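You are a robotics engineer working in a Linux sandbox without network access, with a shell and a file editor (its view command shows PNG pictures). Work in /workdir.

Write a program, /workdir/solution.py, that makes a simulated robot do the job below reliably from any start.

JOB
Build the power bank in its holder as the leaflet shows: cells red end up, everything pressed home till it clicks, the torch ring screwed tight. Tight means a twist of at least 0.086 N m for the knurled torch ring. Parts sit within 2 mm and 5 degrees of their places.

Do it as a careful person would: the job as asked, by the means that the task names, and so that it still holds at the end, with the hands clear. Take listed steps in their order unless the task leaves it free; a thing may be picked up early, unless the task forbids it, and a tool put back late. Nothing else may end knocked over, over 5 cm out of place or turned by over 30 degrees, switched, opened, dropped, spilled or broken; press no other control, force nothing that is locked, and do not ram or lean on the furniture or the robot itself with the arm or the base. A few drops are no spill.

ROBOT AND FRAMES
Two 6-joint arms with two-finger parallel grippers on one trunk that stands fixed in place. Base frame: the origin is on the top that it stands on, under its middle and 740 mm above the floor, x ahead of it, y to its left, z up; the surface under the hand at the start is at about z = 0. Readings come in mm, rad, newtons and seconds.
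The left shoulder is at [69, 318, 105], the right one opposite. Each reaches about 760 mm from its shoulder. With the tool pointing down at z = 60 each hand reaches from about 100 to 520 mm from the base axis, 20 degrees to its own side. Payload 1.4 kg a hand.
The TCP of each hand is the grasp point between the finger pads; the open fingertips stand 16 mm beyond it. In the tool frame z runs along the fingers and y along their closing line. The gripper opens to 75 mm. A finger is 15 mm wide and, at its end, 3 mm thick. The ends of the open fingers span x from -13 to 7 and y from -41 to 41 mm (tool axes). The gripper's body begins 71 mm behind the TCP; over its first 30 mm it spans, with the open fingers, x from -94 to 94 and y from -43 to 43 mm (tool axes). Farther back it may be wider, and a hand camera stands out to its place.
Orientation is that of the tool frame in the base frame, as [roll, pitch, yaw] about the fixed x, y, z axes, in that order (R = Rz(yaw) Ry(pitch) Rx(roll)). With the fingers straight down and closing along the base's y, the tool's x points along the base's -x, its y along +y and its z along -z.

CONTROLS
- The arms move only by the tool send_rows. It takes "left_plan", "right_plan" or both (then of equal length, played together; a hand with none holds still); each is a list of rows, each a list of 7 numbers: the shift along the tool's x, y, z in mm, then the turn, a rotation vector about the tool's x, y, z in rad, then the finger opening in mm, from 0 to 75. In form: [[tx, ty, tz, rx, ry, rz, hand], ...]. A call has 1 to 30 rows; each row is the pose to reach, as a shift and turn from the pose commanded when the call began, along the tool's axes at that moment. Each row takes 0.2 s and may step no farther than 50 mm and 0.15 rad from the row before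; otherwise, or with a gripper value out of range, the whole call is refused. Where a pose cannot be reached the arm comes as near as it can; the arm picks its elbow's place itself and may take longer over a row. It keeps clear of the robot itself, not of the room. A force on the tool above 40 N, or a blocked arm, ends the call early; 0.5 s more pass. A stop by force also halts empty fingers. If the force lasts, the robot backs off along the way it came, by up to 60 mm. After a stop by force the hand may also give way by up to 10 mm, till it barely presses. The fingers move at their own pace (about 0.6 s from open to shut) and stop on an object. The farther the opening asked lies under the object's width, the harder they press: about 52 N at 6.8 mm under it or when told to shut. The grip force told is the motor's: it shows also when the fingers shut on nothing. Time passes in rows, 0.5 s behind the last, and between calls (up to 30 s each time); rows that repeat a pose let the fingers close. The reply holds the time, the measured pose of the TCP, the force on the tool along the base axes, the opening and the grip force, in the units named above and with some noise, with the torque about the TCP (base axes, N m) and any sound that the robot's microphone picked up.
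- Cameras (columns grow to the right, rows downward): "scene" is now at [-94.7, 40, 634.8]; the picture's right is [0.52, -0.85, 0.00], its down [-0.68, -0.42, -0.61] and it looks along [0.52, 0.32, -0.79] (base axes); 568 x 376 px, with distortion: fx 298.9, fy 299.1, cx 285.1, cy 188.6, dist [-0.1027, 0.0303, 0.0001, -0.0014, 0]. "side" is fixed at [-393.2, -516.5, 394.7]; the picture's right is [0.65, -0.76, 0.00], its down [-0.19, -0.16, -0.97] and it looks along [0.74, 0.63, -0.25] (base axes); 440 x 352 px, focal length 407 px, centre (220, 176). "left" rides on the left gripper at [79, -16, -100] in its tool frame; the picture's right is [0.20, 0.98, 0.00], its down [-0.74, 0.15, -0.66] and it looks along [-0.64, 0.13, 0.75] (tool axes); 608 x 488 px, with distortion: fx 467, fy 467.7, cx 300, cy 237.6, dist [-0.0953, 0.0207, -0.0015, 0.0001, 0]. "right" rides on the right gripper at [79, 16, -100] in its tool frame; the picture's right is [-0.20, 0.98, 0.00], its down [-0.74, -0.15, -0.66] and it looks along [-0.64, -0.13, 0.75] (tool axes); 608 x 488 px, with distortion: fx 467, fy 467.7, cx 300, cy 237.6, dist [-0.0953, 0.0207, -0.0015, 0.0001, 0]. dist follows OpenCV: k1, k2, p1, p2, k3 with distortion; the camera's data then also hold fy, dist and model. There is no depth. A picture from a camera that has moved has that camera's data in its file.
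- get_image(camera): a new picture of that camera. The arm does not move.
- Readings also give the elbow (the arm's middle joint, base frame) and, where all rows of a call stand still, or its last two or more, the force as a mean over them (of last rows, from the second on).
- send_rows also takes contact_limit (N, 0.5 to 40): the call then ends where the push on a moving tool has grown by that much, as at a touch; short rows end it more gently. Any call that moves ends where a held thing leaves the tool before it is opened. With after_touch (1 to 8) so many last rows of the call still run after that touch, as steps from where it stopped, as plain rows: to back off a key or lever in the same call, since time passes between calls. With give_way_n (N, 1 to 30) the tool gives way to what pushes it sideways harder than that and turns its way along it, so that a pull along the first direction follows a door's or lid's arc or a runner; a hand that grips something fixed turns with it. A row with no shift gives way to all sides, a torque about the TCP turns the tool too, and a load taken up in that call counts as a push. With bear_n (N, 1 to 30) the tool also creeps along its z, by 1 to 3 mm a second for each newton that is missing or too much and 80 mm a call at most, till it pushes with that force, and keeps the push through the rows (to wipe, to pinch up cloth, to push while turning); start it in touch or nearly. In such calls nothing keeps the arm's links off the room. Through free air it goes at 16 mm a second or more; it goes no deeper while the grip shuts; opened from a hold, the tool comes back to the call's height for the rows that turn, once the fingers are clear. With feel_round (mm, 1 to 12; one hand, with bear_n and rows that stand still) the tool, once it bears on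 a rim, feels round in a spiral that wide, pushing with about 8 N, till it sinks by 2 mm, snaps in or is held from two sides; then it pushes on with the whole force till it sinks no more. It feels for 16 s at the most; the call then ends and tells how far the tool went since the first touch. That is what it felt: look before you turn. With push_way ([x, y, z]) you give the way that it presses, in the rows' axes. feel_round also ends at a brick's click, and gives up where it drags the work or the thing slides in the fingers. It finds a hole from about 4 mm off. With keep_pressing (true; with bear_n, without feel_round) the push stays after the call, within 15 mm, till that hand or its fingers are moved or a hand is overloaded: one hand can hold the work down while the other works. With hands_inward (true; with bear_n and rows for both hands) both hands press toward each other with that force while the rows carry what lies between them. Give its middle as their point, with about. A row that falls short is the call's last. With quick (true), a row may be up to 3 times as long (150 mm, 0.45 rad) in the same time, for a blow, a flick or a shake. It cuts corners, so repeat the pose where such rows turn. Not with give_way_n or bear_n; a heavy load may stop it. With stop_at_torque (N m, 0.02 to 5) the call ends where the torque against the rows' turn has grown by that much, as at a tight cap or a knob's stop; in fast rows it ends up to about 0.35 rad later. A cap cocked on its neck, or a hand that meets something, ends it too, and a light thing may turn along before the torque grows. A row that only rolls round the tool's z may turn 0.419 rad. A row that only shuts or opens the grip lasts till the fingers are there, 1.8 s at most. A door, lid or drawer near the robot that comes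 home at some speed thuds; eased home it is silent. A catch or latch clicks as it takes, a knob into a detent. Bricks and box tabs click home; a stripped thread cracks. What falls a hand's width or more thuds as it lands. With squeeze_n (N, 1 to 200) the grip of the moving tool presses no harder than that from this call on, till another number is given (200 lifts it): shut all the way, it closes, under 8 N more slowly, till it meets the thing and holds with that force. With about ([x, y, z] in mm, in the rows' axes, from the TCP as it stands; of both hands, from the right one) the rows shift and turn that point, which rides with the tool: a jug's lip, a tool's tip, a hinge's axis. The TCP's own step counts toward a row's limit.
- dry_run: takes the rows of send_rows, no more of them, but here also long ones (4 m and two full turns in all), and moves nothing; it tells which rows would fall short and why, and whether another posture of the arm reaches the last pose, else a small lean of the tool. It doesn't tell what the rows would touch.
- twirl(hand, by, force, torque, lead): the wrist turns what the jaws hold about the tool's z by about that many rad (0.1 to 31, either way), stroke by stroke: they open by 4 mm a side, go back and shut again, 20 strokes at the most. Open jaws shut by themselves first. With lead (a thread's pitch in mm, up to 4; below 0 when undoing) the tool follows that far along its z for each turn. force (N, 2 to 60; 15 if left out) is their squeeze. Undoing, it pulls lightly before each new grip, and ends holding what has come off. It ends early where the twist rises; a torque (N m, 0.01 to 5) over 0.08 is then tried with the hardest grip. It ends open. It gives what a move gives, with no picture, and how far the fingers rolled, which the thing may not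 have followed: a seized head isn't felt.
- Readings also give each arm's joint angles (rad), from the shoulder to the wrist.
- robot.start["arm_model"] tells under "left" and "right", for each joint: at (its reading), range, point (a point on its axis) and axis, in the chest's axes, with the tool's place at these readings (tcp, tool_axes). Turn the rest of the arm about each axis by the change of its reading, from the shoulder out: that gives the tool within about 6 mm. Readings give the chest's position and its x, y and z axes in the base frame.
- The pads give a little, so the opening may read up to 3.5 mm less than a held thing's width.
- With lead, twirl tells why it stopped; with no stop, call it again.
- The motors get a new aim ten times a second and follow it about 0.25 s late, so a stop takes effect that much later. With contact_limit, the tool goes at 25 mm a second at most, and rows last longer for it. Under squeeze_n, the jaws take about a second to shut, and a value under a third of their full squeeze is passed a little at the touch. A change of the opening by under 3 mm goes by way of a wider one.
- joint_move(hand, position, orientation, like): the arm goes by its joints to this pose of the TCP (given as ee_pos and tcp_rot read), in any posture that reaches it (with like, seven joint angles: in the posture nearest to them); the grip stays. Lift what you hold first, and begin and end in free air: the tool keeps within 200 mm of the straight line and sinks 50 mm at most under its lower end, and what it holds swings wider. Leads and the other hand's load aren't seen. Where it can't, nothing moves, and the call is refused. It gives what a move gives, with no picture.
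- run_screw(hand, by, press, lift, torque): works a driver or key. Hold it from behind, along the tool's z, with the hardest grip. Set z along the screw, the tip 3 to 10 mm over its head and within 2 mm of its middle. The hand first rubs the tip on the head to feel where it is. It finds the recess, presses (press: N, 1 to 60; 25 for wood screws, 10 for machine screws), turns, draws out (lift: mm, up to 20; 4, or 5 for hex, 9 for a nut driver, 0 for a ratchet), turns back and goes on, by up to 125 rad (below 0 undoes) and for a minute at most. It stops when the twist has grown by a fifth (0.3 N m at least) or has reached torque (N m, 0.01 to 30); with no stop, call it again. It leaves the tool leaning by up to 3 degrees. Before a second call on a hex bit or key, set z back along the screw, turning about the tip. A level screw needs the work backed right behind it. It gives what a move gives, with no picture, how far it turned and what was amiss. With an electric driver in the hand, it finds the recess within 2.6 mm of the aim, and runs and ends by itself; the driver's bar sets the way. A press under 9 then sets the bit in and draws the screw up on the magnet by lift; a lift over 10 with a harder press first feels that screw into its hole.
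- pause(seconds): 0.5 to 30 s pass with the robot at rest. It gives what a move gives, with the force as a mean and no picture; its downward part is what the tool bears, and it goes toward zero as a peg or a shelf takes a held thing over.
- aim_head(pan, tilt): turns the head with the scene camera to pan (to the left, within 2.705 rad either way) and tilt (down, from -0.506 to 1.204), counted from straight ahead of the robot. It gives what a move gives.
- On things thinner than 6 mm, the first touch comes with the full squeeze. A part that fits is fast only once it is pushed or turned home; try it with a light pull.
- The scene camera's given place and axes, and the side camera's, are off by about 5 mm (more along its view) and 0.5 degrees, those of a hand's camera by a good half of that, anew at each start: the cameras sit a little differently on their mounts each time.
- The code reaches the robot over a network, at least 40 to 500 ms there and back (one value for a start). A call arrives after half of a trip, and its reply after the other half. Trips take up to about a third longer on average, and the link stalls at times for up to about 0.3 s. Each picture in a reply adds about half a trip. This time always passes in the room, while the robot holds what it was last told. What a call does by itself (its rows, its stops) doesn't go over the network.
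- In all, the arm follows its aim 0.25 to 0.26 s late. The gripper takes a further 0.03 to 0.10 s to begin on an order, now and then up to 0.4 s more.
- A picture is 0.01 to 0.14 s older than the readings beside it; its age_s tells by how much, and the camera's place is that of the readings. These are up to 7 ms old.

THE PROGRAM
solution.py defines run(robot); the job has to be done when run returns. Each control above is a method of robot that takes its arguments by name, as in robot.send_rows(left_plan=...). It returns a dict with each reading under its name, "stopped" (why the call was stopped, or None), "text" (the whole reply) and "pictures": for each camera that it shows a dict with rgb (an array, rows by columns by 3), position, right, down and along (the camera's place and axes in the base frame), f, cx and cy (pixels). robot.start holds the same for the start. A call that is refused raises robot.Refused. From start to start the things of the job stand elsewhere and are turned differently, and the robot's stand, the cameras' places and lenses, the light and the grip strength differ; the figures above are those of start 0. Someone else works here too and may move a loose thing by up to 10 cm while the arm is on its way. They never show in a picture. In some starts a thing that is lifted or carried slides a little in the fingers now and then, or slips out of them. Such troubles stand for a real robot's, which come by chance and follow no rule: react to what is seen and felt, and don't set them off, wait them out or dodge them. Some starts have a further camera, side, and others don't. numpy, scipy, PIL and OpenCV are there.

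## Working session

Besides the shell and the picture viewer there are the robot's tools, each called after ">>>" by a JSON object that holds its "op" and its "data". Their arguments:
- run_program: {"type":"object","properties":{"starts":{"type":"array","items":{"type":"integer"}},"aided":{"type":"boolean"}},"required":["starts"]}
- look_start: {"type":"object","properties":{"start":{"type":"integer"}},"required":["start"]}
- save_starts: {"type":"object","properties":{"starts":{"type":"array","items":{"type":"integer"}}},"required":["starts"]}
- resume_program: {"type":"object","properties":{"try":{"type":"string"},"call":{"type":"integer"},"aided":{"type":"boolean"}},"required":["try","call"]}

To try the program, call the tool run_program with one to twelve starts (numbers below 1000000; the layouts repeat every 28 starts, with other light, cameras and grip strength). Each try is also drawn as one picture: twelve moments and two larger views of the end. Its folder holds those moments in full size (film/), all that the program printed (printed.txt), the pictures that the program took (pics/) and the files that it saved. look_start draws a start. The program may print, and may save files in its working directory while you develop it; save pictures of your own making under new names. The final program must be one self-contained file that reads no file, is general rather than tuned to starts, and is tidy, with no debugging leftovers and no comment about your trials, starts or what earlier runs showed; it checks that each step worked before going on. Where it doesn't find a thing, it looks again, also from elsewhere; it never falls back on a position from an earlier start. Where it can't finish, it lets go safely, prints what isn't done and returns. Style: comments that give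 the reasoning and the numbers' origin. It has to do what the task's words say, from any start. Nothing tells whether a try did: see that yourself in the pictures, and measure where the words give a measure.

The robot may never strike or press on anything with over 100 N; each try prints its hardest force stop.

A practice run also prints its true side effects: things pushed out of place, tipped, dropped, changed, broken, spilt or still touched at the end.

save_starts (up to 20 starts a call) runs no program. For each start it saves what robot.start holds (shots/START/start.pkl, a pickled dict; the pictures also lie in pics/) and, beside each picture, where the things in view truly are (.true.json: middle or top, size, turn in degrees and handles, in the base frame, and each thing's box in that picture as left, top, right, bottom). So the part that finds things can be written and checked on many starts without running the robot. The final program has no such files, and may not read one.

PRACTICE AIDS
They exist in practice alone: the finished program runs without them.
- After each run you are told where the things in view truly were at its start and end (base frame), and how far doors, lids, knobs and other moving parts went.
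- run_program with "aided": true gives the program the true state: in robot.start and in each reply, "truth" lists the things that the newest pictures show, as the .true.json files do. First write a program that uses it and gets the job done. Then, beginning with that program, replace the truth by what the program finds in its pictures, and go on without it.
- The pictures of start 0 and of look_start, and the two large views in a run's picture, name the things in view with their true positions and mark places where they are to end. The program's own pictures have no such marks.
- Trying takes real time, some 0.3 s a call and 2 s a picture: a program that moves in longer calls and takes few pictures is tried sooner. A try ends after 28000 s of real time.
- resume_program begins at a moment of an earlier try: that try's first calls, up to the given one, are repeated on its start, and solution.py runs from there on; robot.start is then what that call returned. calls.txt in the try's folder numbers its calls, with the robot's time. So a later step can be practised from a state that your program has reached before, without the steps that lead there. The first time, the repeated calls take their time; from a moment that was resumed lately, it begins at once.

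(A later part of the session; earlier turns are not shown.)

```bash
cd /workdir; cat src/30_parts.py src/40_arm.py
```

```text
# ----------------------------------------------------------------------------
# The things. Each one's frame lies in the middle of its underside, with x along its length.
# Sizes were measured in the hand cameras' pictures, with the cells' pitch of 21 mm as the scale.
# ----------------------------------------------------------------------------
ANY, BRIGHT = np.zeros(3), np.ones(3) / 3
BLUE, RED, GREEN = np.array([-1.0, 0, 1]), np.array([1.0, -1, 0]), np.array([-0.7, 1, -0.3])
GRID = [(21.0 * i, 10.5 * j) for j in (-1, 1) for i in range(-2, 3)]
HOLDER_TOP = 12.0
TOPPLED = shift(z=9) @ turn(1, 90 * DEG) @ shift(z=-32.5)  # a cell that lies with its red end along x


def rectangle(x, y, z, length, width, colour, count):
    return [line((*a + (x, y), z), (*b + (x, y), z), (*out, 0), colour, max(2, round(count * np.linalg.norm(b - a) / length)))
            for a, b, out, _ in sides(length, width, 0.8)]


def can_sides(eye, radius, low, high, colour, count):
    """The two lines along which the eye grazes an upright cylinder."""
    if np.hypot(*eye[:2]) < 1.5 * radius:
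        return []
    toward, aside = np.arctan2(eye[1], eye[0]), np.arccos(radius / np.hypot(*eye[:2]))
    outs = [np.array([np.cos(a), np.sin(a), 0]) for a in (toward - aside, toward + aside)]
    return [line(radius * out + (0, 0, low), radius * out + (0, 0, high), out, colour, count) for out in outs]


def holder_edges(eye):
    """The white plate, its four screws and the black foot with its rim."""
    top = HOLDER_TOP
    edges = box_outline(eye, 149.85, 80.08, None, top, 6, 2 * BRIGHT + BLUE)
    edges += box_outline(eye, 116.6, 53.8, top, None, 4, -BRIGHT)
    for a, b, out, count in sides(111.2, 48.2, 3):
        if (a - eye[:2]) @ out > 0.62 * (eye[2] - top):
            edges.append(line((*a, top + 6.24), (*b, top + 6.24), (*out, 0), -BRIGHT, count))
    for a, b, out, count in sides(116.6, 53.8, 4):
        if 0 < (a - eye[:2]) @ out < 0.3 * (eye[2] - top):
            edges.append(line((*a, top), (*b, top), (*out, 0), -BRIGHT, count))
    return np.vstack(edges + [circle(x, y, top + 2.58, 1.8, -2 * BRIGHT, 10) for x in (-66.93, 66.93) for y in (-29.97, 29.97)])


def blue_edges(eye):
    return np.vstack(box_outline(eye, 106.1, 43.15, 0, 2, 2, 1.5 * BLUE) + [circle(x, y, 2, 6, -1.5 * BLUE, 12) for x, y in GRID])


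def grey_edges(eye):
    """The outline and the far half of each hole's rim, behind which the shaded wall shows."""
    holes = [circle(x, y, 10, 9.3, -4 * BRIGHT, 12, np.arctan2(y - eye[1], x - eye[0]), 3.0) for x, y in GRID]
    return np.vstack(box_outline(eye, 106.8, 44, 0, 10, 2, ANY) + holes)


def orange_edges(eye):
    return np.vstack(box_outline(eye, 106.8, 43.8, 0, 10, 3, -1.5 * BLUE) + [circle(x, y, 10, 4, BLUE, 12) for x, y in GRID])


def red_edges(eye):
    strips = [edge for y in (-10.5, 10.5) for edge in rectangle(0, y, 2, 92.35, 6.3, -1.5 * RED, 16)]
    return np.vstack(box_outline(eye, 99.6, 37.55, 0, 2, 2, 1.5 * RED) + strips)


def board_edges(eye):
    """The green plate, its lamp and its two chips, less what its two sockets hide."""
    edges = box_outline(eye, 97.7, 35.7, 4.4, 6, 2, 2 * GREEN) + [circle(0, 0, 6.5, 3.1, BRIGHT, 12)]
    for at in np.array([(18, 9, 0), (-18, -9, 0)]):
        edges += [edge[1::len(edge) // 4] + np.r_[at, np.zeros(9)] for edge in box_outline(eye - at, 9, 9, 6, 7.5, 1, -2 * GREEN)]
    edges = np.vstack(edges)
    for x in (-40, 40):
        edges = edges[~hidden(eye, edges[:, :3], (x - 4.5, -8, 6), (x + 4.5, 8, 15))]
    return edges


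def sleeve_outline(eye):
    """The outline, with the two upright corners that the eye grazes."""
    edges = box_outline(eye, 115.7, 52.7, 0, 80, 4, 1.5 * BLUE)
    for way in np.array([(-1, -1), (-1, 1), (1, -1), (1, 1)]):
        if (eye[:2] * way > (57.85, 26.35)).sum() == 1:
            corner = np.r_[way * (55.85, 24.35), np.zeros(10)]
            grazed = sorted(can_sides(eye - corner[:3], 2, 3, 77, 1.5 * BLUE, 16), key=lambda edge: edge[0, 6:8] @ way)
            edges += [edge + corner for edge in grazed[1:]]
    return np.vstack(edges)


def sleeve_edges(eye):
    """A side that is seen at a flat angle mirrors the table: it is hardly blue, but still darker."""
    edges = sleeve_outline(eye)
    edges[(edges[:, 2] < 79) & (((eye - edges[:, :3]) * edges[:, 6:9]).sum(1) < 0.3 * np.linalg.norm(eye)), 9:] -= BRIGHT
    return edges


def held_sleeve_edges(eye):
    """In the hand little of the outline shows, but the lower rim does, through the sleeve."""
    rim = np.vstack(rectangle(0, 0, 0, 112, 49, -1.5 * BLUE, 30))
    mouth = rim[:, :2] + (eye[:2] - rim[:, :2]) * 80 / eye[2]
    return np.vstack([sleeve_outline(eye), rim[(abs(mouth) < (55, 23.5)).all(1)]])


def cover_edges(eye):
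    """The outline, the windows for the sockets and the neck's bore."""
    windows = [edge for x in (-40.1, 40.1) for edge in rectangle(x, 0, 10.6, 8.5, 15.9, ANY, 3)]
    return np.vstack(box_outline(eye, 116, 52.75, 6.6, 10.6, 5, ANY) + windows + [circle(0, 0, 18, 10.06, -3 * BRIGHT, 32)])


def reflector_edges(eye):
    """Both sides of the rim; the rest mirrors the room. From afar the rim is bright, and the lens blurs it to some 3 pixels.
    Near by it may mirror the dark hand."""
    half, colour = max(0.7, np.linalg.norm(eye) / 330), 4 * BRIGHT * (np.linalg.norm(eye) > 190)
    return np.vstack([circle(0, 0, 10, 9.32 + half, colour, 32), circle(0, 0, 10, 9.32 - half, -colour, 32)])


def seated_reflector_edges(eye):
    """In the dark neck only the rim's outer side shows."""
    return circle(0, 0, 10, 9.75, 3 * BRIGHT, 32)


def ring_edges(eye):
    toward = np.arctan2(eye[1], eye[0])
    return np.vstack([circle(0, 0, 12, 15.7, 1.5 * RED, 24, toward + np.pi, 3.0), circle(0, 0, 0, 15.7, 1.5 * RED, 20, toward, 2.4),
                      circle(0, 0, 12, 8.8, -1.5 * RED, 20, toward, 3.4)] + can_sides(eye, 15.7, 1, 11, 1.5 * RED, 4))


def cell_top_edges(eye):
    """The white disc in its thin green rim, whose colour is lost from afar."""
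    return circle(0, 0, 64, 7.42, -2.5 * GREEN + BRIGHT * (np.linalg.norm(eye) > 280), 32)


def cell_edges(eye):
    """The top and the red band. The glossy sides mirror the room, so they only serve to tell a cell from afar."""
    toward, edges = np.arctan2(eye[1], eye[0]), [cell_top_edges(eye)]
    if np.hypot(*eye[:2]) > 9 + 0.25 * (eye[2] - 64):
        edges.append(circle(0, 0, 54.57, 8.83, RED, 12, toward, 1.9))
        edges += can_sides(eye, 8.7, 20, 40, 4 * GREEN, 10) if np.linalg.norm(eye) > 280 else [circle(0, 0, 62.22, 8.83, -RED, 12, toward, 2)]
    return np.vstack(edges)


def held_cell_edges(eye):
    """In the air the cell's foot shows too, and tells how it hangs."""
    return np.vstack([cell_edges(eye), circle(0, 0, 0, 9, 4 * GREEN, 24, np.arctan2(eye[1], eye[0]), 2.6)])


def rack_edges(eye):
    holes = [circle(x, 0, 18, 9.74, -2 * BRIGHT, 8, np.arctan2(eye[1], eye[0] - x), 3.0) for x in range(-80, 81, 40)]
    return np.vstack(box_outline(eye, 199.8, 30.4, None, 18, 4, 2 * BRIGHT + BLUE) + box_outline(eye, 199.8, 30.4, 0, None, 4, ANY) + holes)


class Kind:
    """A kind of thing: its edges, its size, how high over its underside the fingertips take it,
    the heights at which it may rest, how many of it the job has, and its edges when it is held."""

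    def __init__(self, name, edges, size, tip=None, rests=(0,), count=1, held_edges=None):
        self.name, self.edges, self.held_edges, self.size = name, edges, held_edges or edges, np.array(size, float)
        self.tip, self.rests, self.count = tip, rests, count
        self.round = size[0] == size[1]
        self.period = 15 if self.round else 180 if edges else 360  # a turn (degrees) that leaves it the same
        self.offsets = around(1.4, int(edges is reflector_edges))  # where fits begin: the two sides of a thin rim look alike
        if self.round:
            self.corners = np.vstack([circle(0, 0, z, size[0] / 2, ANY, 12)[:, :3] for z in (0, size[2])])
        else:
            self.corners = np.array([(x, y, z) for x in np.linspace(-0.5, 0.5, 7) for y in (-0.5, 0, 0.5) for z in (0, 1)]) * size
        if edges:
            every = np.unique(np.vstack([edges(np.array([x, y, 300.0])) for x in (-150, 150) for y in (-150, 150)]).round(3), axis=0)
            self.template = every[every[:, 5] == 0][::max(1, len(every) // 90)]  # the level edges, as seen from all sides


BLUE_PLATE = Kind("blue contact plate", blue_edges, (107, 44, 2), -2, (12, 0))  # on a block of the tray, or on the table
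GREY_SPACER = Kind("grey cell spacer", grey_edges, (107, 44, 10), 5.7)
CELL = Kind("cell", cell_edges, (18, 18, 65), 58.5, (4, 0), 10, held_cell_edges)  # in a rack, or on the table
LYING_CELL = Kind("lying cell", None, (65, 18, 18), 2.5, count=0)  # found by its colours
ORANGE_SPACER = Kind("orange cell spacer", orange_edges, (107, 44, 10), 2.5)
RED_PLATE = Kind("red contact plate", red_edges, (100, 38, 2), -2, (12, 0))
BOARD = Kind("board", board_edges, (98, 36, 7), 1.5, (3,))  # on anything
SLEEVE = Kind("sleeve", sleeve_edges, (116, 53, 80), 35, held_edges=held_sleeve_edges)
COVER = Kind("cover", cover_edges, (116, 53, 11), 6)
REFLECTOR = Kind("reflector", reflector_edges, (20, 20, 10), 4.5)
RING = Kind("torch ring", ring_edges, (32, 32, 12), 3.5)
RACK = Kind("rack", rack_edges, (200, 31, 18), count=2)
KINDS = (BLUE_PLATE, ORANGE_SPACER, RED_PLATE, BOARD, SLEEVE, GREY_SPACER, COVER, RACK, CELL, LYING_CELL, RING, REFLECTOR)


# ----------------------------------------------------------------------------
# The hand's camera, and how far the arm's readings are off.
# ----------------------------------------------------------------------------
# A finger's corners in the tool's frame, y counted from its pad, as measured in the hand's own pictures:
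# from the root along the inner far edge to the tip, and back along the outer near edge.
FINGER = np.array([[-47.36, 2.01, -31.2], [-7.8, -0.45, 13.29], [4.5, 0.25, 16.6], [6.01, 2.61, 16.11],
                   [5.96, 7.53, -11.52], [6.13, 20.48, -42.95]])
FINGER_ROOT = np.array([[6, 23, -60], [-75, 2, -62], [-75, 23, -62]])
OPEN = 75.0


def nominal_mount(hand):
    s = 1 if hand == "left" else -1
    along, right = np.array([-0.6428, 0.1335 * s, 0.7543]), np.array([0.2033 * s, 0.979, 0])
    X = shift(78.6, -16.3 * s, -100)
    X[:3, :3] = Rotation.from_matrix(np.c_[right, np.cross(along, right), along]).as_matrix()
    return X


def finger_edges(opening):
    edges = []
    for side in ((1, 1, 1), (1, -1, 1)):
        corners = (FINGER + (0, opening / 2, 0)) * side
        outs = np.array([(0, -1, 0), (0, -1, 0), (1, 0, 1), (0, 1, 0), (0, 1, 0)]) * side
        for a, b, out, count in zip(corners, corners[1:], outs, (24, 8, 2, 12, 16)):
            edges.append(line(0.9 * a + 0.1 * b, 0.1 * a + 0.9 * b, out, -2 * BRIGHT, count))
    return np.vstack(edges)


def blot(picture, points, grow):
    """Marks what a convex body (its corners, in the camera's frame) hides in the picture."""
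    mask = np.zeros(picture.clear.shape, np.uint8)
    hull = cv2.convexHull(np.rint(np.clip(picture.project(points), -3000, 3000)).astype(np.int32))
    cv2.fillConvexPoly(mask, hull, 1)
    cv2.polylines(mask, [hull], True, 1, 2 * grow)
    picture.clear &= mask == 0


def twists(T):
    """How small shifts and turns along the axes of the frame T move the frame that T is given in."""
    R, p = T[:3, :3], T[:3, 3]
    J = np.zeros((6, 6))
    J[:3, :3] = J[3:, 3:] = R
    J[:3, 3:] = np.array([[0, -p[2], p[1]], [p[2], 0, -p[0]], [-p[1], p[0], 0]]) @ R
    return J


def jacobian(hand, q):
    """The tool's pose, and how it shifts and turns along its own axes with each joint."""
    *frames, tool = joint_frames(hand, q)
    frames = inv(tool) @ frames
    axes = frames[range(6), :3, JOINT_AXIS]
    return tool, np.vstack([np.cross(frames[:, :3, 3], axes).T, axes.T])


class ArmModel:
    """Where the tool and its camera truly are at given joint readings."""

    # What each error is expected to be, in sixes: the base's pose, the joints' zeros, their scales,
    # the tool's pose on the wrist and the camera's pose on its mount. The 2 to 6 degrees by which the task says
    # the hand is off lie mostly in the wrist's pitch.
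    SIGMA = np.r_[30, 30, 30, np.array([0.7, 0.9, 0.2, 1, 1, 1, 4.5, 1.5, 2]) * DEG, 0.004, 0.008, 0.005, 0.007, 0.012, 0.002,
                  1.5, 1.5, 1.0, 0.3 * DEG, 0.3 * DEG, 1.5 * DEG, 1.6, 1.6, 3.0, [0.3 * DEG] * 3]
    PLAY = np.array([0.1, 0.07, 0.07, 0.1, 0.1, 0.07]) * DEG  # the gears' play, which the motors do not read

    def __init__(self, hand):
        self.hand, self.nominal = hand, nominal_mount(hand)
        self.set(np.zeros(len(self.SIGMA)))

    def set(self, errors):
        self.errors = errors
        foot = shift(*ARM_BASE[self.hand])
        self.base = foot @ from_vec(errors[:6]) @ inv(foot)
        self.zero, self.scale = errors[6:12], 1 + errors[12:18]
        self.wrist = from_vec(errors[18:24])
        self.mount = self.nominal @ from_vec(errors[24:])

    def links(self, q):
        """The angles at which the links truly stand. The errors act through the joints: each is off by as much as
        gives the tool's error to first order, which is much when the arm is stretched."""
        tool, J = jacobian(self.hand, q)
        return q + np.linalg.solve(J, to_vec(inv(tool) @ self.base @ tool_at(self.hand, q * self.scale + self.zero) @ self.wrist))

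    def tool(self, q):
        return tool_at(self.hand, self.links(q))

    def rough_joints(self, T):
        q = joints_for(self.hand, inv(self.base) @ T @ inv(self.wrist))
        return None if q is None else (q - self.zero) / self.scale

    def joints(self, T):
        """The readings at which the tool has the pose T, which must be in reach."""
        aim, q = T, self.rough_joints(T)
        for _ in range(3):
            aim = T @ inv(self.tool(q)) @ aim
            better = self.rough_joints(aim)
            if better is None:
                break
            q = better
        return q

    def rooms(self, T):
        """How far (rad) each joint is from its end at this tool pose, as read and in truth; below 0 out of reach.
        Once the elbow reads 1.4 times straighter than it is, stretching it gains nothing."""
        read, true = both = self.rough_joints(T), joints_for(self.hand, T)
        if read is None or true is None:
            return -np.ones(6)
        rooms = np.minimum(both - JOINT_LOW, JOINT_HIGH - both).min(0)
        rooms[2] = min(rooms[2], 3 * (read[2] - STRETCHED) - 2.2 * (true[2] - STRETCHED))
        return rooms

    def slopes(self, q, frame):
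        """How the camera moves with each error, as shifts and turns in a given frame."""
        F = [inv(frame) @ self.base @ T for T in joint_frames(self.hand, q * self.scale + self.zero)]
        joints = np.column_stack([twists(T)[:, 3 + axis] for T, axis in zip(F, JOINT_AXIS)])
        return np.hstack([twists(inv(frame) @ shift(*ARM_BASE[self.hand])), joints, joints * q,
                          twists(F[6] @ self.wrist), twists(F[6] @ self.wrist @ self.mount)])

    def miss_ahead(self):
        """How far the tool is from where it is read when it works straight ahead, and how that changes with each error."""
        T = shift(*ARM_BASE[self.hand]) @ shift(320, 0, -25)
        q = joints_for(self.hand, T @ DOWN)
        return (self.tool(q) - T)[:3, 3], self.slopes(q, T)[:3] * (np.arange(len(self.SIGMA)) < 24)

    def scatter(self, slopes):
        """The covariance of what the model cannot know of one pose."""
        J = slopes[:, 6:12] * self.PLAY
        return J @ J.T + np.linalg.inv(spread(0.15, 0.15, 0.15, 0.04, 0.04, 0.03))


class Calibration:
    """Finds the holder's pose and both arms' errors together, from all pictures of the holder and the fingers."""

    HOLDER_SIGMA = np.array([5.0, 5.0, 2 * DEG])  # how well the scene camera gives its x, y and yaw

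    def __init__(self, models, holder):
        self.models, self.holder, self.first = models, holder, holder
        self.holder_views, self.finger_views = [], []
        self.sigma = np.r_[self.HOLDER_SIGMA, ArmModel.SIGMA, ArmModel.SIGMA]
        self.covariance = np.diag(self.sigma ** 2)

    def columns(self, model):
        count = len(model.SIGMA)
        return np.r_[:3, 3 + count * self.models.index(model) + np.arange(count)]

    def expect(self, model, q):
        """The holder's pose in the camera's frame, how the unknowns move it, and its scatter."""
        slopes = model.slopes(q, self.holder)
        return inv(model.tool(q) @ model.mount) @ self.holder, np.c_[np.eye(6)[:, [0, 1, 5]], -slopes], model.scatter(slopes)

    def prior(self, model, q):
        pose, J, scatter = self.expect(model, q)
        k = self.columns(model)
        return pose, np.linalg.inv(scatter + J @ self.covariance[np.ix_(k, k)] @ J.T)

    def solve(self, rounds=2):
        for _ in range(rounds):
            moved = to_vec(inv(self.first) @ self.holder)[[0, 1, 5]]
            A = np.diag(self.sigma ** -2.0)
            b = -A @ np.concatenate([moved] + [model.errors for model in self.models])
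            for model in self.models:  # however large the errors are, they leave the tool within some 2 mm there
                k, (miss, J) = self.columns(model)[3:], model.miss_ahead()
                A[np.ix_(k, k)] += J.T @ J / 2 ** 2
                b[k] -= J.T @ miss / 2 ** 2
            terms = [(self.columns(model), fit, *self.expect(model, q)) for model, q, fit in self.holder_views]
            terms += [(self.columns(model)[-6:], fit, inv(model.mount), -twists(model.mount),
                       np.linalg.inv(spread(0.1, 0.1, 0.1, 0.3, 0.3, 0.3))) for model, fit in self.finger_views]
            for k, fit, pose, J, scatter in terms:
                miss = to_vec(inv(pose) @ fit.pose)
                soften = np.linalg.inv(np.eye(6) + fit.info @ scatter)
                info = soften @ fit.info
                trust = 1 / (1 + miss @ info @ miss / 40) if len(self.holder_views) > 6 else 1
                A[np.ix_(k, k)] += trust * J.T @ info @ J
                b[k] += trust * J.T @ (info @ miss + soften @ fit.pull)
            self.covariance = np.linalg.inv(A)
            step = self.covariance @ b
            self.holder = self.holder @ flat(step[0], step[1], 0, step[2])
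            for model in self.models:
                model.set(model.errors + step[self.columns(model)[3:]])
```

```bash
cd /workdir; cat src/45_move.py
```

```text
# ----------------------------------------------------------------------------
# Moving one arm.
# ----------------------------------------------------------------------------
TIP = shift(2, 0, 16.6)  # the fingers' lowest point, with which they press
PARKED = np.array([0, -50, 5, -60, 0, 0]) * DEG  # leaning back, out of the scene camera's view and the other arm's way
WRIST = shift(-44, 0, -240)  # the end of the forearm, in the tool's frame
# The gripper's body (as the task gives it), its camera and its wrist, as points in the tool's frame.
BODY = np.array([(x, y, z) for y in range(-44, 45, 11) for x, z in [(x, -71) for x in range(-94, 17, 11)]
                 + [(-94, -86), (-94, -101), (16, -86), (30, -100), (45, -100), (58, -98), (70, -95), (82, -91), (94, -86), (105, -105), (75, -135)]]
                + [(-44 + 42 * np.cos(a), 42 * np.sin(a), z) for a in np.arange(16) * np.pi / 8 for z in (-120, -140, -165, -190)])


@functools.lru_cache(maxsize=None)
def hand_points(opening):
    """The body and the fingers at this opening, so densely that no cell fits between the points."""
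    outline = np.vstack([FINGER, FINGER[:2] + [(0, 14, 0), (0, 4, 0)], FINGER_ROOT])
    pairs = ((1, 0), (7, 6), (7, 3), (2, 4), (3, 4), (4, 5), (5, 10), (0, 9), (6, 10))
    points = np.vstack([np.linspace(outline[a], outline[b], 7) for a, b in pairs]) + (0, opening / 2, 0)
    return np.vstack([BODY, points, points * (1, -1, 1)])


class Trouble(Exception):
    """A step did not go as planned."""


class Arm:
    # How far a joint's aim has to lie beyond it before friction lets it follow (measured by stepping to and fro).
    STICK = np.array([0.45, 0.7, 0.6, 0.66, 0.62, 0.55]) * DEG
    # How far a motor reads ahead of its link while it pulls, as the hand's camera shows.
    WIND_UP = np.array([0.14, 0, 0, 0.15, 0.11, 0.04]) * DEG
    STIFFNESS = np.array([90, 90, 90, 10, 10, 10])  # N m per rad, measured by pressing on the holder

    def __init__(self, robot, hand):
        self.robot, self.hand = robot, hand
        self.model = ArmModel(hand)
        self.clicked = False  # whether a part was heard to snap home
        self.aim = None  # the joints of the commanded pose
        self.astray = True  # whether the commanded pose is only roughly known, as after a stop
        self.read(robot.start)
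        self.opening = OPEN
        self.aloft_opening = None  # a height, and the opening that the fingers are to take when they get there
        self.lags = []  # of each free move: the joints, the way each went last, and how far it stayed behind its aim
        self.local = np.eye(4)  # what the last pictures of the work add to the model
        self.sure = None  # the inverse covariance of that
        self.thing, self.held, self.girth = None, None, 0  # what the fingers hold, its pose in the tool's frame, and its width there
        self.view = None  # the last picture of that, with it masked

    def read(self, reply, swung=0):
        """Takes the joints from both their own readings and the tool's, which are rounded apart.
        swung is the way in which the first joint has just been turned."""
        self.reply = reply
        q = read_joints(reply, self.hand)
        tool, J = jacobian(self.hand, q)
        JW = J.T @ spread(0.18, 0.18, 0.18, 0.04, 0.04, 0.04)
        q += np.linalg.solve(JW @ J + np.eye(6) / (0.04 * DEG) ** 2, JW @ to_vec(inv(tool) @ read_pose(reply, self.hand)))
        if not self.astray:
            q -= self.WIND_UP * np.r_[swung, np.tanh((self.aim - q)[1:] / (0.5 * DEG))]
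            if not swung:  # its motor bears no weight and wanders in the play, while the arm stays put
                q[0] = np.clip(self.q[0], q[0] - 0.25 * DEG, q[0] + 0.25 * DEG)
        self.q = q
        self.width = reply[self.hand + "_grip_width"]
        self.clicked |= any(word in str(reply.get("heard")) for word in ("snap", "click"))

    @property
    def pose(self):
        return self.local @ self.model.tool(self.q)

    @property
    def load(self):
        """The hand and what it holds, as points in the tool's frame."""
        return np.vstack([hand_points(self.opening)] + ([apply(self.held, self.thing.kind.corners)] if self.thing else []))

    def friction(self, q):
        """For each joint near the posture q: the lead of its aim that makes up for its weight, and the lead that
        overcomes its friction. Fitted to the moves so far, near and recent ones counting most."""
        if not self.lags:
            return np.zeros(6), self.STICK
        at, way, lag = np.array(self.lags[-80:]).transpose(1, 0, 2)
        near = 0.02 + np.exp(-(((at - q) / [1.5, 0.25, 0.25, 0.3, 0.3, 0.6]) ** 2).sum(1) / 2)
        weight = (near * 0.96 ** np.arange(len(near))[::-1])[:, None] * abs(way)
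        n, cross = weight.sum(0), (weight * way).sum(0)
        a, b = (weight * (lag - way * self.STICK)).sum(0), (weight * (way * lag - self.STICK)).sum(0)
        det = (n + 0.3) * (n + 1) - cross ** 2
        return (a * (n + 1) - b * cross) / det, self.STICK + (b * (n + 0.3) - a * cross) / det

    def room(self, T):
        return self.model.rooms(inv(self.local) @ T).min()

    def joints(self, T):
        if self.room(T) < 0.015:
            raise Trouble("a pose is out of reach")
        return self.model.joints(inv(self.local) @ T)

    def learn_aim(self, rise=0.0):
        """Rows count from the commanded pose, which is not told; a joint_move to where the tool is sets it."""
        T = shift(z=rise) @ tool_at(self.hand, self.q + self.friction(self.q)[0])
        self.read(self.robot.joint_move(hand=self.hand, position=T[:3, 3].tolist(),
                                        orientation=Rotation.from_matrix(T[:3, :3]).as_euler("xyz").tolist(),
                                        like=list(self.reply[self.hand + "_joint angles"])))
        self.aim, self.astray = joints_for(self.hand, T), False

    def rows(self, aims):
        origin, rows, last = inv(tool_at(self.hand, self.aim)), [], np.zeros(3)
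        for q in aims:
            v = to_vec(origin @ tool_at(self.hand, q))
            beyond = v[3:] * (1 - 2 * np.pi / max(np.linalg.norm(v[3:]), 1e-9))  # the same turn, counted past a half turn
            last = v[3:] if np.linalg.norm(last) < 2 else min(v[3:], beyond, key=lambda w: np.linalg.norm(w - last))
            rows.append([*v[:3].tolist(), *last.tolist(), float(self.opening)])
        return {self.hand + "_plan": rows}

    def send(self, aims, swung=0, **options):
        """Plays joint aims, one a row."""
        for first in range(0, len(aims), 30):
            plan = self.rows(aims[first:first + 30])
            for q, row in zip(aims[first:], *plan.values()):
                if self.aloft_opening and (self.model.tool(q) @ TIP)[2, 3] > self.aloft_opening[0]:
                    self.opening, self.aloft_opening = self.aloft_opening[1], None
                row[6] = float(self.opening)
            reply = self.robot.send_rows(**plan, **options)
            self.aim = aims[first:first + 30][-1]
            self.read(reply, swung)
            stopped = reply["stopped"] or next((key for key in reply if "out of reach" in key), None)
            if stopped:
                self.aim, self.astray = self.q, True
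                raise Trouble("the arm was stopped: " + str(stopped))

    def allows(self, path, then=()):
        """Whether the robot, which keeps clear of itself, would follow this path and then take these postures."""
        picked = np.unique(np.linspace(0, len(path) - 1, 22).round().astype(int))
        try:
            return not any("fall short" in key for key in self.robot.dry_run(**self.rows([path[i] for i in picked] + list(then))))
        except self.robot.Refused:
            return False

    def steps(self, a, path, pace=1.0):
        """Splits a path of joint angles into rows; at pace 1 they keep under the limits of 50 mm and 0.15 rad
        by what the friction's lead may add. Nor do the shoulder and the elbow turn faster than that."""
        rows = []
        for b in path:
            poses = [tool_at(self.hand, a + (b - a) * t) for t in np.linspace(0, 1, 7)]
            moves = np.array([to_vec(inv(T) @ U) for T, U in zip(poses, poses[1:])])
            longest = max(np.linalg.norm(moves[:, :3], axis=1).max() / 44, np.linalg.norm(moves[:, 3:], axis=1).max() / 0.135)
            count = int(max(6 * longest, abs(b - a)[1:3].max() / 0.135) / pace) + 1
            rows += [a + (b - a) * i / count for i in range(1, count + 1)]
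            a = b
        return rows

    def follow(self, path, pace=1.0, free=True, bear=0.0):
        """Moves through a list of joint readings, each joint's aim leading it by what its friction takes.
        free says that the tool touches nothing, so that the friction can be learnt from the move;
        bear is a force with which the fingertips press down meanwhile. Gives how far each joint fell short."""
        rows = np.array(self.steps(self.q, path, pace))
        moves = np.diff(np.vstack([self.q, rows]), axis=0)
        ways = np.sign(moves) * (abs(moves) > 1e-4)
        for before, way in zip(ways, ways[1:]):  # a joint that has arrived keeps half its lead, so its play stays taken up
            way += 0.5 * np.sign(before) * (way == 0)
        rest, stick = self.friction(rows[-1])
        slack = rows + rest + ([bear * self.per_newton(q, TIP) for q in rows] if bear else 0)
        aims = list(slack + ways * stick)
        if abs(moves[-1]).max() > 0.03:  # ease out, lest the arm overshoot
            aims.insert(-1, aims[-1] - 0.25 * moves[-1])
        if len(aims) == 1:  # the robot ignores steps under a millimetre, so take a run-up within the friction
            aims.insert(0, slack[0] - moves[0] - 0.3 * ways[0] * stick)
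        last = aims[-1]
        aims += [last] * 2 + [slack[-1] + 0.45 * np.sign(ways[-1]) * stick]  # wait for the arm, then slacken so that it cannot creep
        self.send(self.steps(self.aim, aims, 1.09), np.sign(ways[-1, 0]))
        if free:
            self.lags.append((self.q, np.trunc(ways[-1]), last - np.clip(self.q, rows[-1] - 0.6 * DEG, rows[-1] + 0.6 * DEG)))
        LOG[-1][3]['follow'] = (rows[-1], self.q, moves[-1], last - rows[-1], self.hand, free)  #D
        return rows[-1] - self.q

    def straight(self, *poses, **options):
        """Moves along straight lines through these true poses."""
        path, T = [], self.pose
        for U in poses:
            v = to_vec(inv(T) @ U)
            count = int(np.linalg.norm(v[:3]) / 20) + 1
            path += [self.joints(T @ from_vec(v * i / count)) for i in range(1, count + 1)]
            T = U
        self.follow(path, **options)

    def outward(self, T):
        """The level way from the arm's base to the tool, and the distance."""
        way = (T[:3, 3] - ARM_BASE[self.hand]) * (1, 1, 0)
        return way / np.linalg.norm(way), np.linalg.norm(way)

    def leaning(self, T):
        """The joints for a pose on the way. Where the arm cannot hold it, the fingers lean outward till it can,
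        while the wrist keeps its distance from the arm's base."""
        way = self.outward(T @ WRIST)[0]
        lean = from_vec([0, 0, 0, *np.cross(way, (0, 0, 2 * DEG))])
        for _ in range(40):
            if self.model.rooms(T)[1:4].min() > 0.05:
                return np.clip(self.model.joints(T), JOINT_LOW + 0.03, JOINT_HIGH - 0.03)
            T = shift(*T[:3, 3]) @ lean @ shift(*-T[:3, 3]) @ T
            T = shift(*way * np.clip(170 - self.outward(T @ WRIST)[1], 0, 12)) @ T
        raise Trouble("a pose on the way is out of reach")

    def aloft(self, q, height, load):
        """The joints q, raised if need be till the hand and its load (points in the tool's frame) clear this height."""
        for _ in range(3):
            T = self.model.tool(q)
            rise = height - apply(T, load)[:, 2].min()
            if rise > 1:
                q = self.leaning(shift(z=rise) @ T)
        return q

    def way_up(self, q, height, load, swing):
        """Straight up from q. Before a swing the hand also comes within 400 mm of its base,
        where it passes what stands at the back of the table."""
        low = apply(self.model.tool(q), load)[:, 2].min()
        path = [q]
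        for z in np.linspace(low, height, int(max(height - low, 0) / 22) + 2)[1:] if low < height - 1 else ():
            path.append(self.aloft(path[-1], z, load))
        path += path[-1:] * 2 * (len(path) > 1)  # the arm trails its aim, and would cut the corner
        T = self.model.tool(path[-1])
        way, reach = self.outward(T)
        if swing and low < height + 100 and reach > 400:
            path += [self.aloft(self.leaning(shift(*way * (400 - reach) * t) @ T), height + 20, load) for t in (0.5, 1)]
        return path

    def route(self, goal, height, start=None):
        """A path to the joints goal: up, across above this height, and down."""
        start, load = self.q if start is None else start, self.load
        swing = apart(self.model.tool(goal), self.model.tool(start)) > 80
        up, down = self.way_up(start, height, load, swing), self.way_up(goal, height, load, swing)
        across = [self.aloft(q, height, load) for q in self.steps(up[-1], [down[-1]], 0.9)]
        return up[1:] + across + down[-2::-1]

    def clear_route(self, goal, height, then=()):
        """A path to the joints goal that the robot allows, as well as the postures after it; else None.
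        Where the robot itself is in the way, the wrist turns straight ahead of the arm."""
        path = self.route(goal, height)
        if self.allows(path, then):
            return path
        ends = [self.aloft(q, height + 70 * (self.thing is not None), TIP[None, :3, 3]) for q in (self.q, goal)]
        if max(abs(q[0]) for q in ends) > 0.7:
            ends = [np.r_[np.clip(q[0], -0.7, 0.7), q[1:]] for q in ends]
            path = self.route(ends[0], height) + self.route(ends[1], height, ends[0]) + self.route(goal, height, ends[1])
            if self.allows(path, then):
                return path
        return None

    def can_reach(self, postures, opening, height):
        before, self.opening = self.opening, opening
        path = self.clear_route(postures[0], height, postures[1:])
        self.opening = before
        return path is not None

    def travel(self, goal, height, opening=None):
        """Goes to the joints goal, and sets the fingers to an opening once they are up. Tells whether there was a way."""
        path = self.clear_route(goal, height)
        if path:
            self.local, self.sure = np.eye(4), None
            self.aloft_opening = None if opening is None else (height - 12, opening)
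            self.follow(path)
        return bool(path)

    def above(self, T, height):
        """The joints from which the shoulder alone lowers the tool by that height to the pose T."""
        return self.joints(T) - np.eye(6)[1] * height / (self.outward(T)[1] - 20)

    def need(self, point, goal):
        """What the shoulder and the wrist's joints must do to bring a frame that rides on the tool to goal (place and yaw),
        and how far off it lands (x, y, yaw) by the shoulder alone."""
        level = inv(goal) @ shift(*goal[:3, 3])
        q, free, kept = self.q.copy(), [1, 3, 4, 5], [0, 1, 2, 5]
        for _ in range(3):
            at = self.model.tool(q) @ point @ level
            J = self.model.slopes(q, at)[kept, 6:12]
            q[free] += np.linalg.solve(J[:, free], to_vec(inv(self.local @ at) @ goal @ level)[kept])
        return q - self.q, (J[:, 3:] @ (q - self.q)[3:])[[0, 1, 3]]

    def nudge(self, need, **options):
        """Moves some joints a little, while friction holds the others still."""
        self.follow([self.q + need], 0.12, **options)

    def line_up(self, point, goal, within, yaw_within):
        """Trims the wrist till the shoulder alone would bring the point to its goal."""
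        for tries in range(5):
            need, off = self.need(point, goal)
            if np.hypot(*off[:2]) < within + 0.06 * tries and abs(off[2]) < yaw_within:
                break
            self.nudge(np.where(abs(need) > [9, 9, 9, within / 450, within / 320, 0.7 * yaw_within], need, 0))
        log(" lined", tries, off * [1, 1, 57.3])  #D

    def lower(self, point, goal, within=0.4, tries=1, **options):
        """Lowers the point to its goal's height by the shoulder alone, which keeps it on a known arc."""
        for _ in range(tries):
            self.nudge(self.need(point, goal)[0] * np.eye(6)[1], **options)
            if abs((self.pose @ point)[2, 3] - goal[2, 3]) < within:
                break

    def per_newton(self, q, point):
        """How far each joint's aim has to lie beyond it for a point of the tool to press straight down with 1 N."""
        return -self.model.slopes(q, shift(*(self.model.tool(q) @ point)[:3, 3]))[2, 6:12] / 1000 / self.STIFFNESS

    def push(self, force, point, travel):
        """Presses straight down with a point of the tool, which is expected to sink by travel, and eases off to 2 N.
        Each joint's aim is set beyond it by just what gives its share of the force, so that the soft wrist
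        neither folds nor shoves sideways."""
        end = self.joints(shift(z=-max(travel, 0)) @ self.pose)
        rest, stick = self.friction(end)
        lead = rest + stick * np.clip((end - self.q) / (0.5 * DEG), -1, 1)
        per_newton = self.per_newton(end, point)
        aims = [self.q + lead + t * (end - self.q + force * per_newton) for t in np.arange(1, 6) / 5]
        aims += [aims[-1]] * 3 + [end + rest + f * per_newton for f in (force / 2, 2)]
        self.send(self.steps(self.aim, aims))

    def touch_down(self, poses):
        """Goes down through these poses till the tool stays 3.5 mm above one, and eases off there."""
        for T in poses:
            self.straight(T, pace=0.12, free=False)
            log("  down", (self.pose - T)[:3, 3])  #D
            if (self.pose - T)[2, 3] > 3.5:
                break
        self.push(0, TIP, 0)

    def twist(self, torque):
        """Twists clockwise with this torque (N m), by setting the last joint's aim just so far beyond it.
        Gives what is left of the torque once the joint has followed as far as it can."""
        rest, stick = self.friction(self.q)
        start, lead = self.q + rest, np.eye(6)[5] * (torque / self.STIFFNESS[5] + np.sign(torque) * stick[5])
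        self.send([start - share * lead for share in (0.3, 0.6, 1, 1, 1)])
        return torque - self.STIFFNESS[5] * (start - rest - self.q)[5]

    def grip(self, opening, **options):
        self.opening = opening
        self.send([self.aim], **options)

    def let_go(self, wider):
        self.thing = None
        self.grip(self.girth + wider)

    def look(self):
        """A picture of the hand's camera, placed by the model, with the fingers masked."""
        picture = Picture(self.robot.get_image(camera=self.hand)["pictures"][self.hand])
        picture.pose = self.pose @ self.model.mount
        picture.clear[round(0.83 * picture.height):] = False  # the gripper's rails
        for side in ((1, 1, 1), (1, -1, 1)):
            corners = (np.vstack([FINGER, FINGER_ROOT]) + (0, self.width / 2, 0)) * side
            for piece in ([0, 1, 2, 3, 4], [0, 4, 5, 6, 7, 8]):
                blot(picture, apply(inv(self.model.mount), corners[piece]), 4)
        return picture
```

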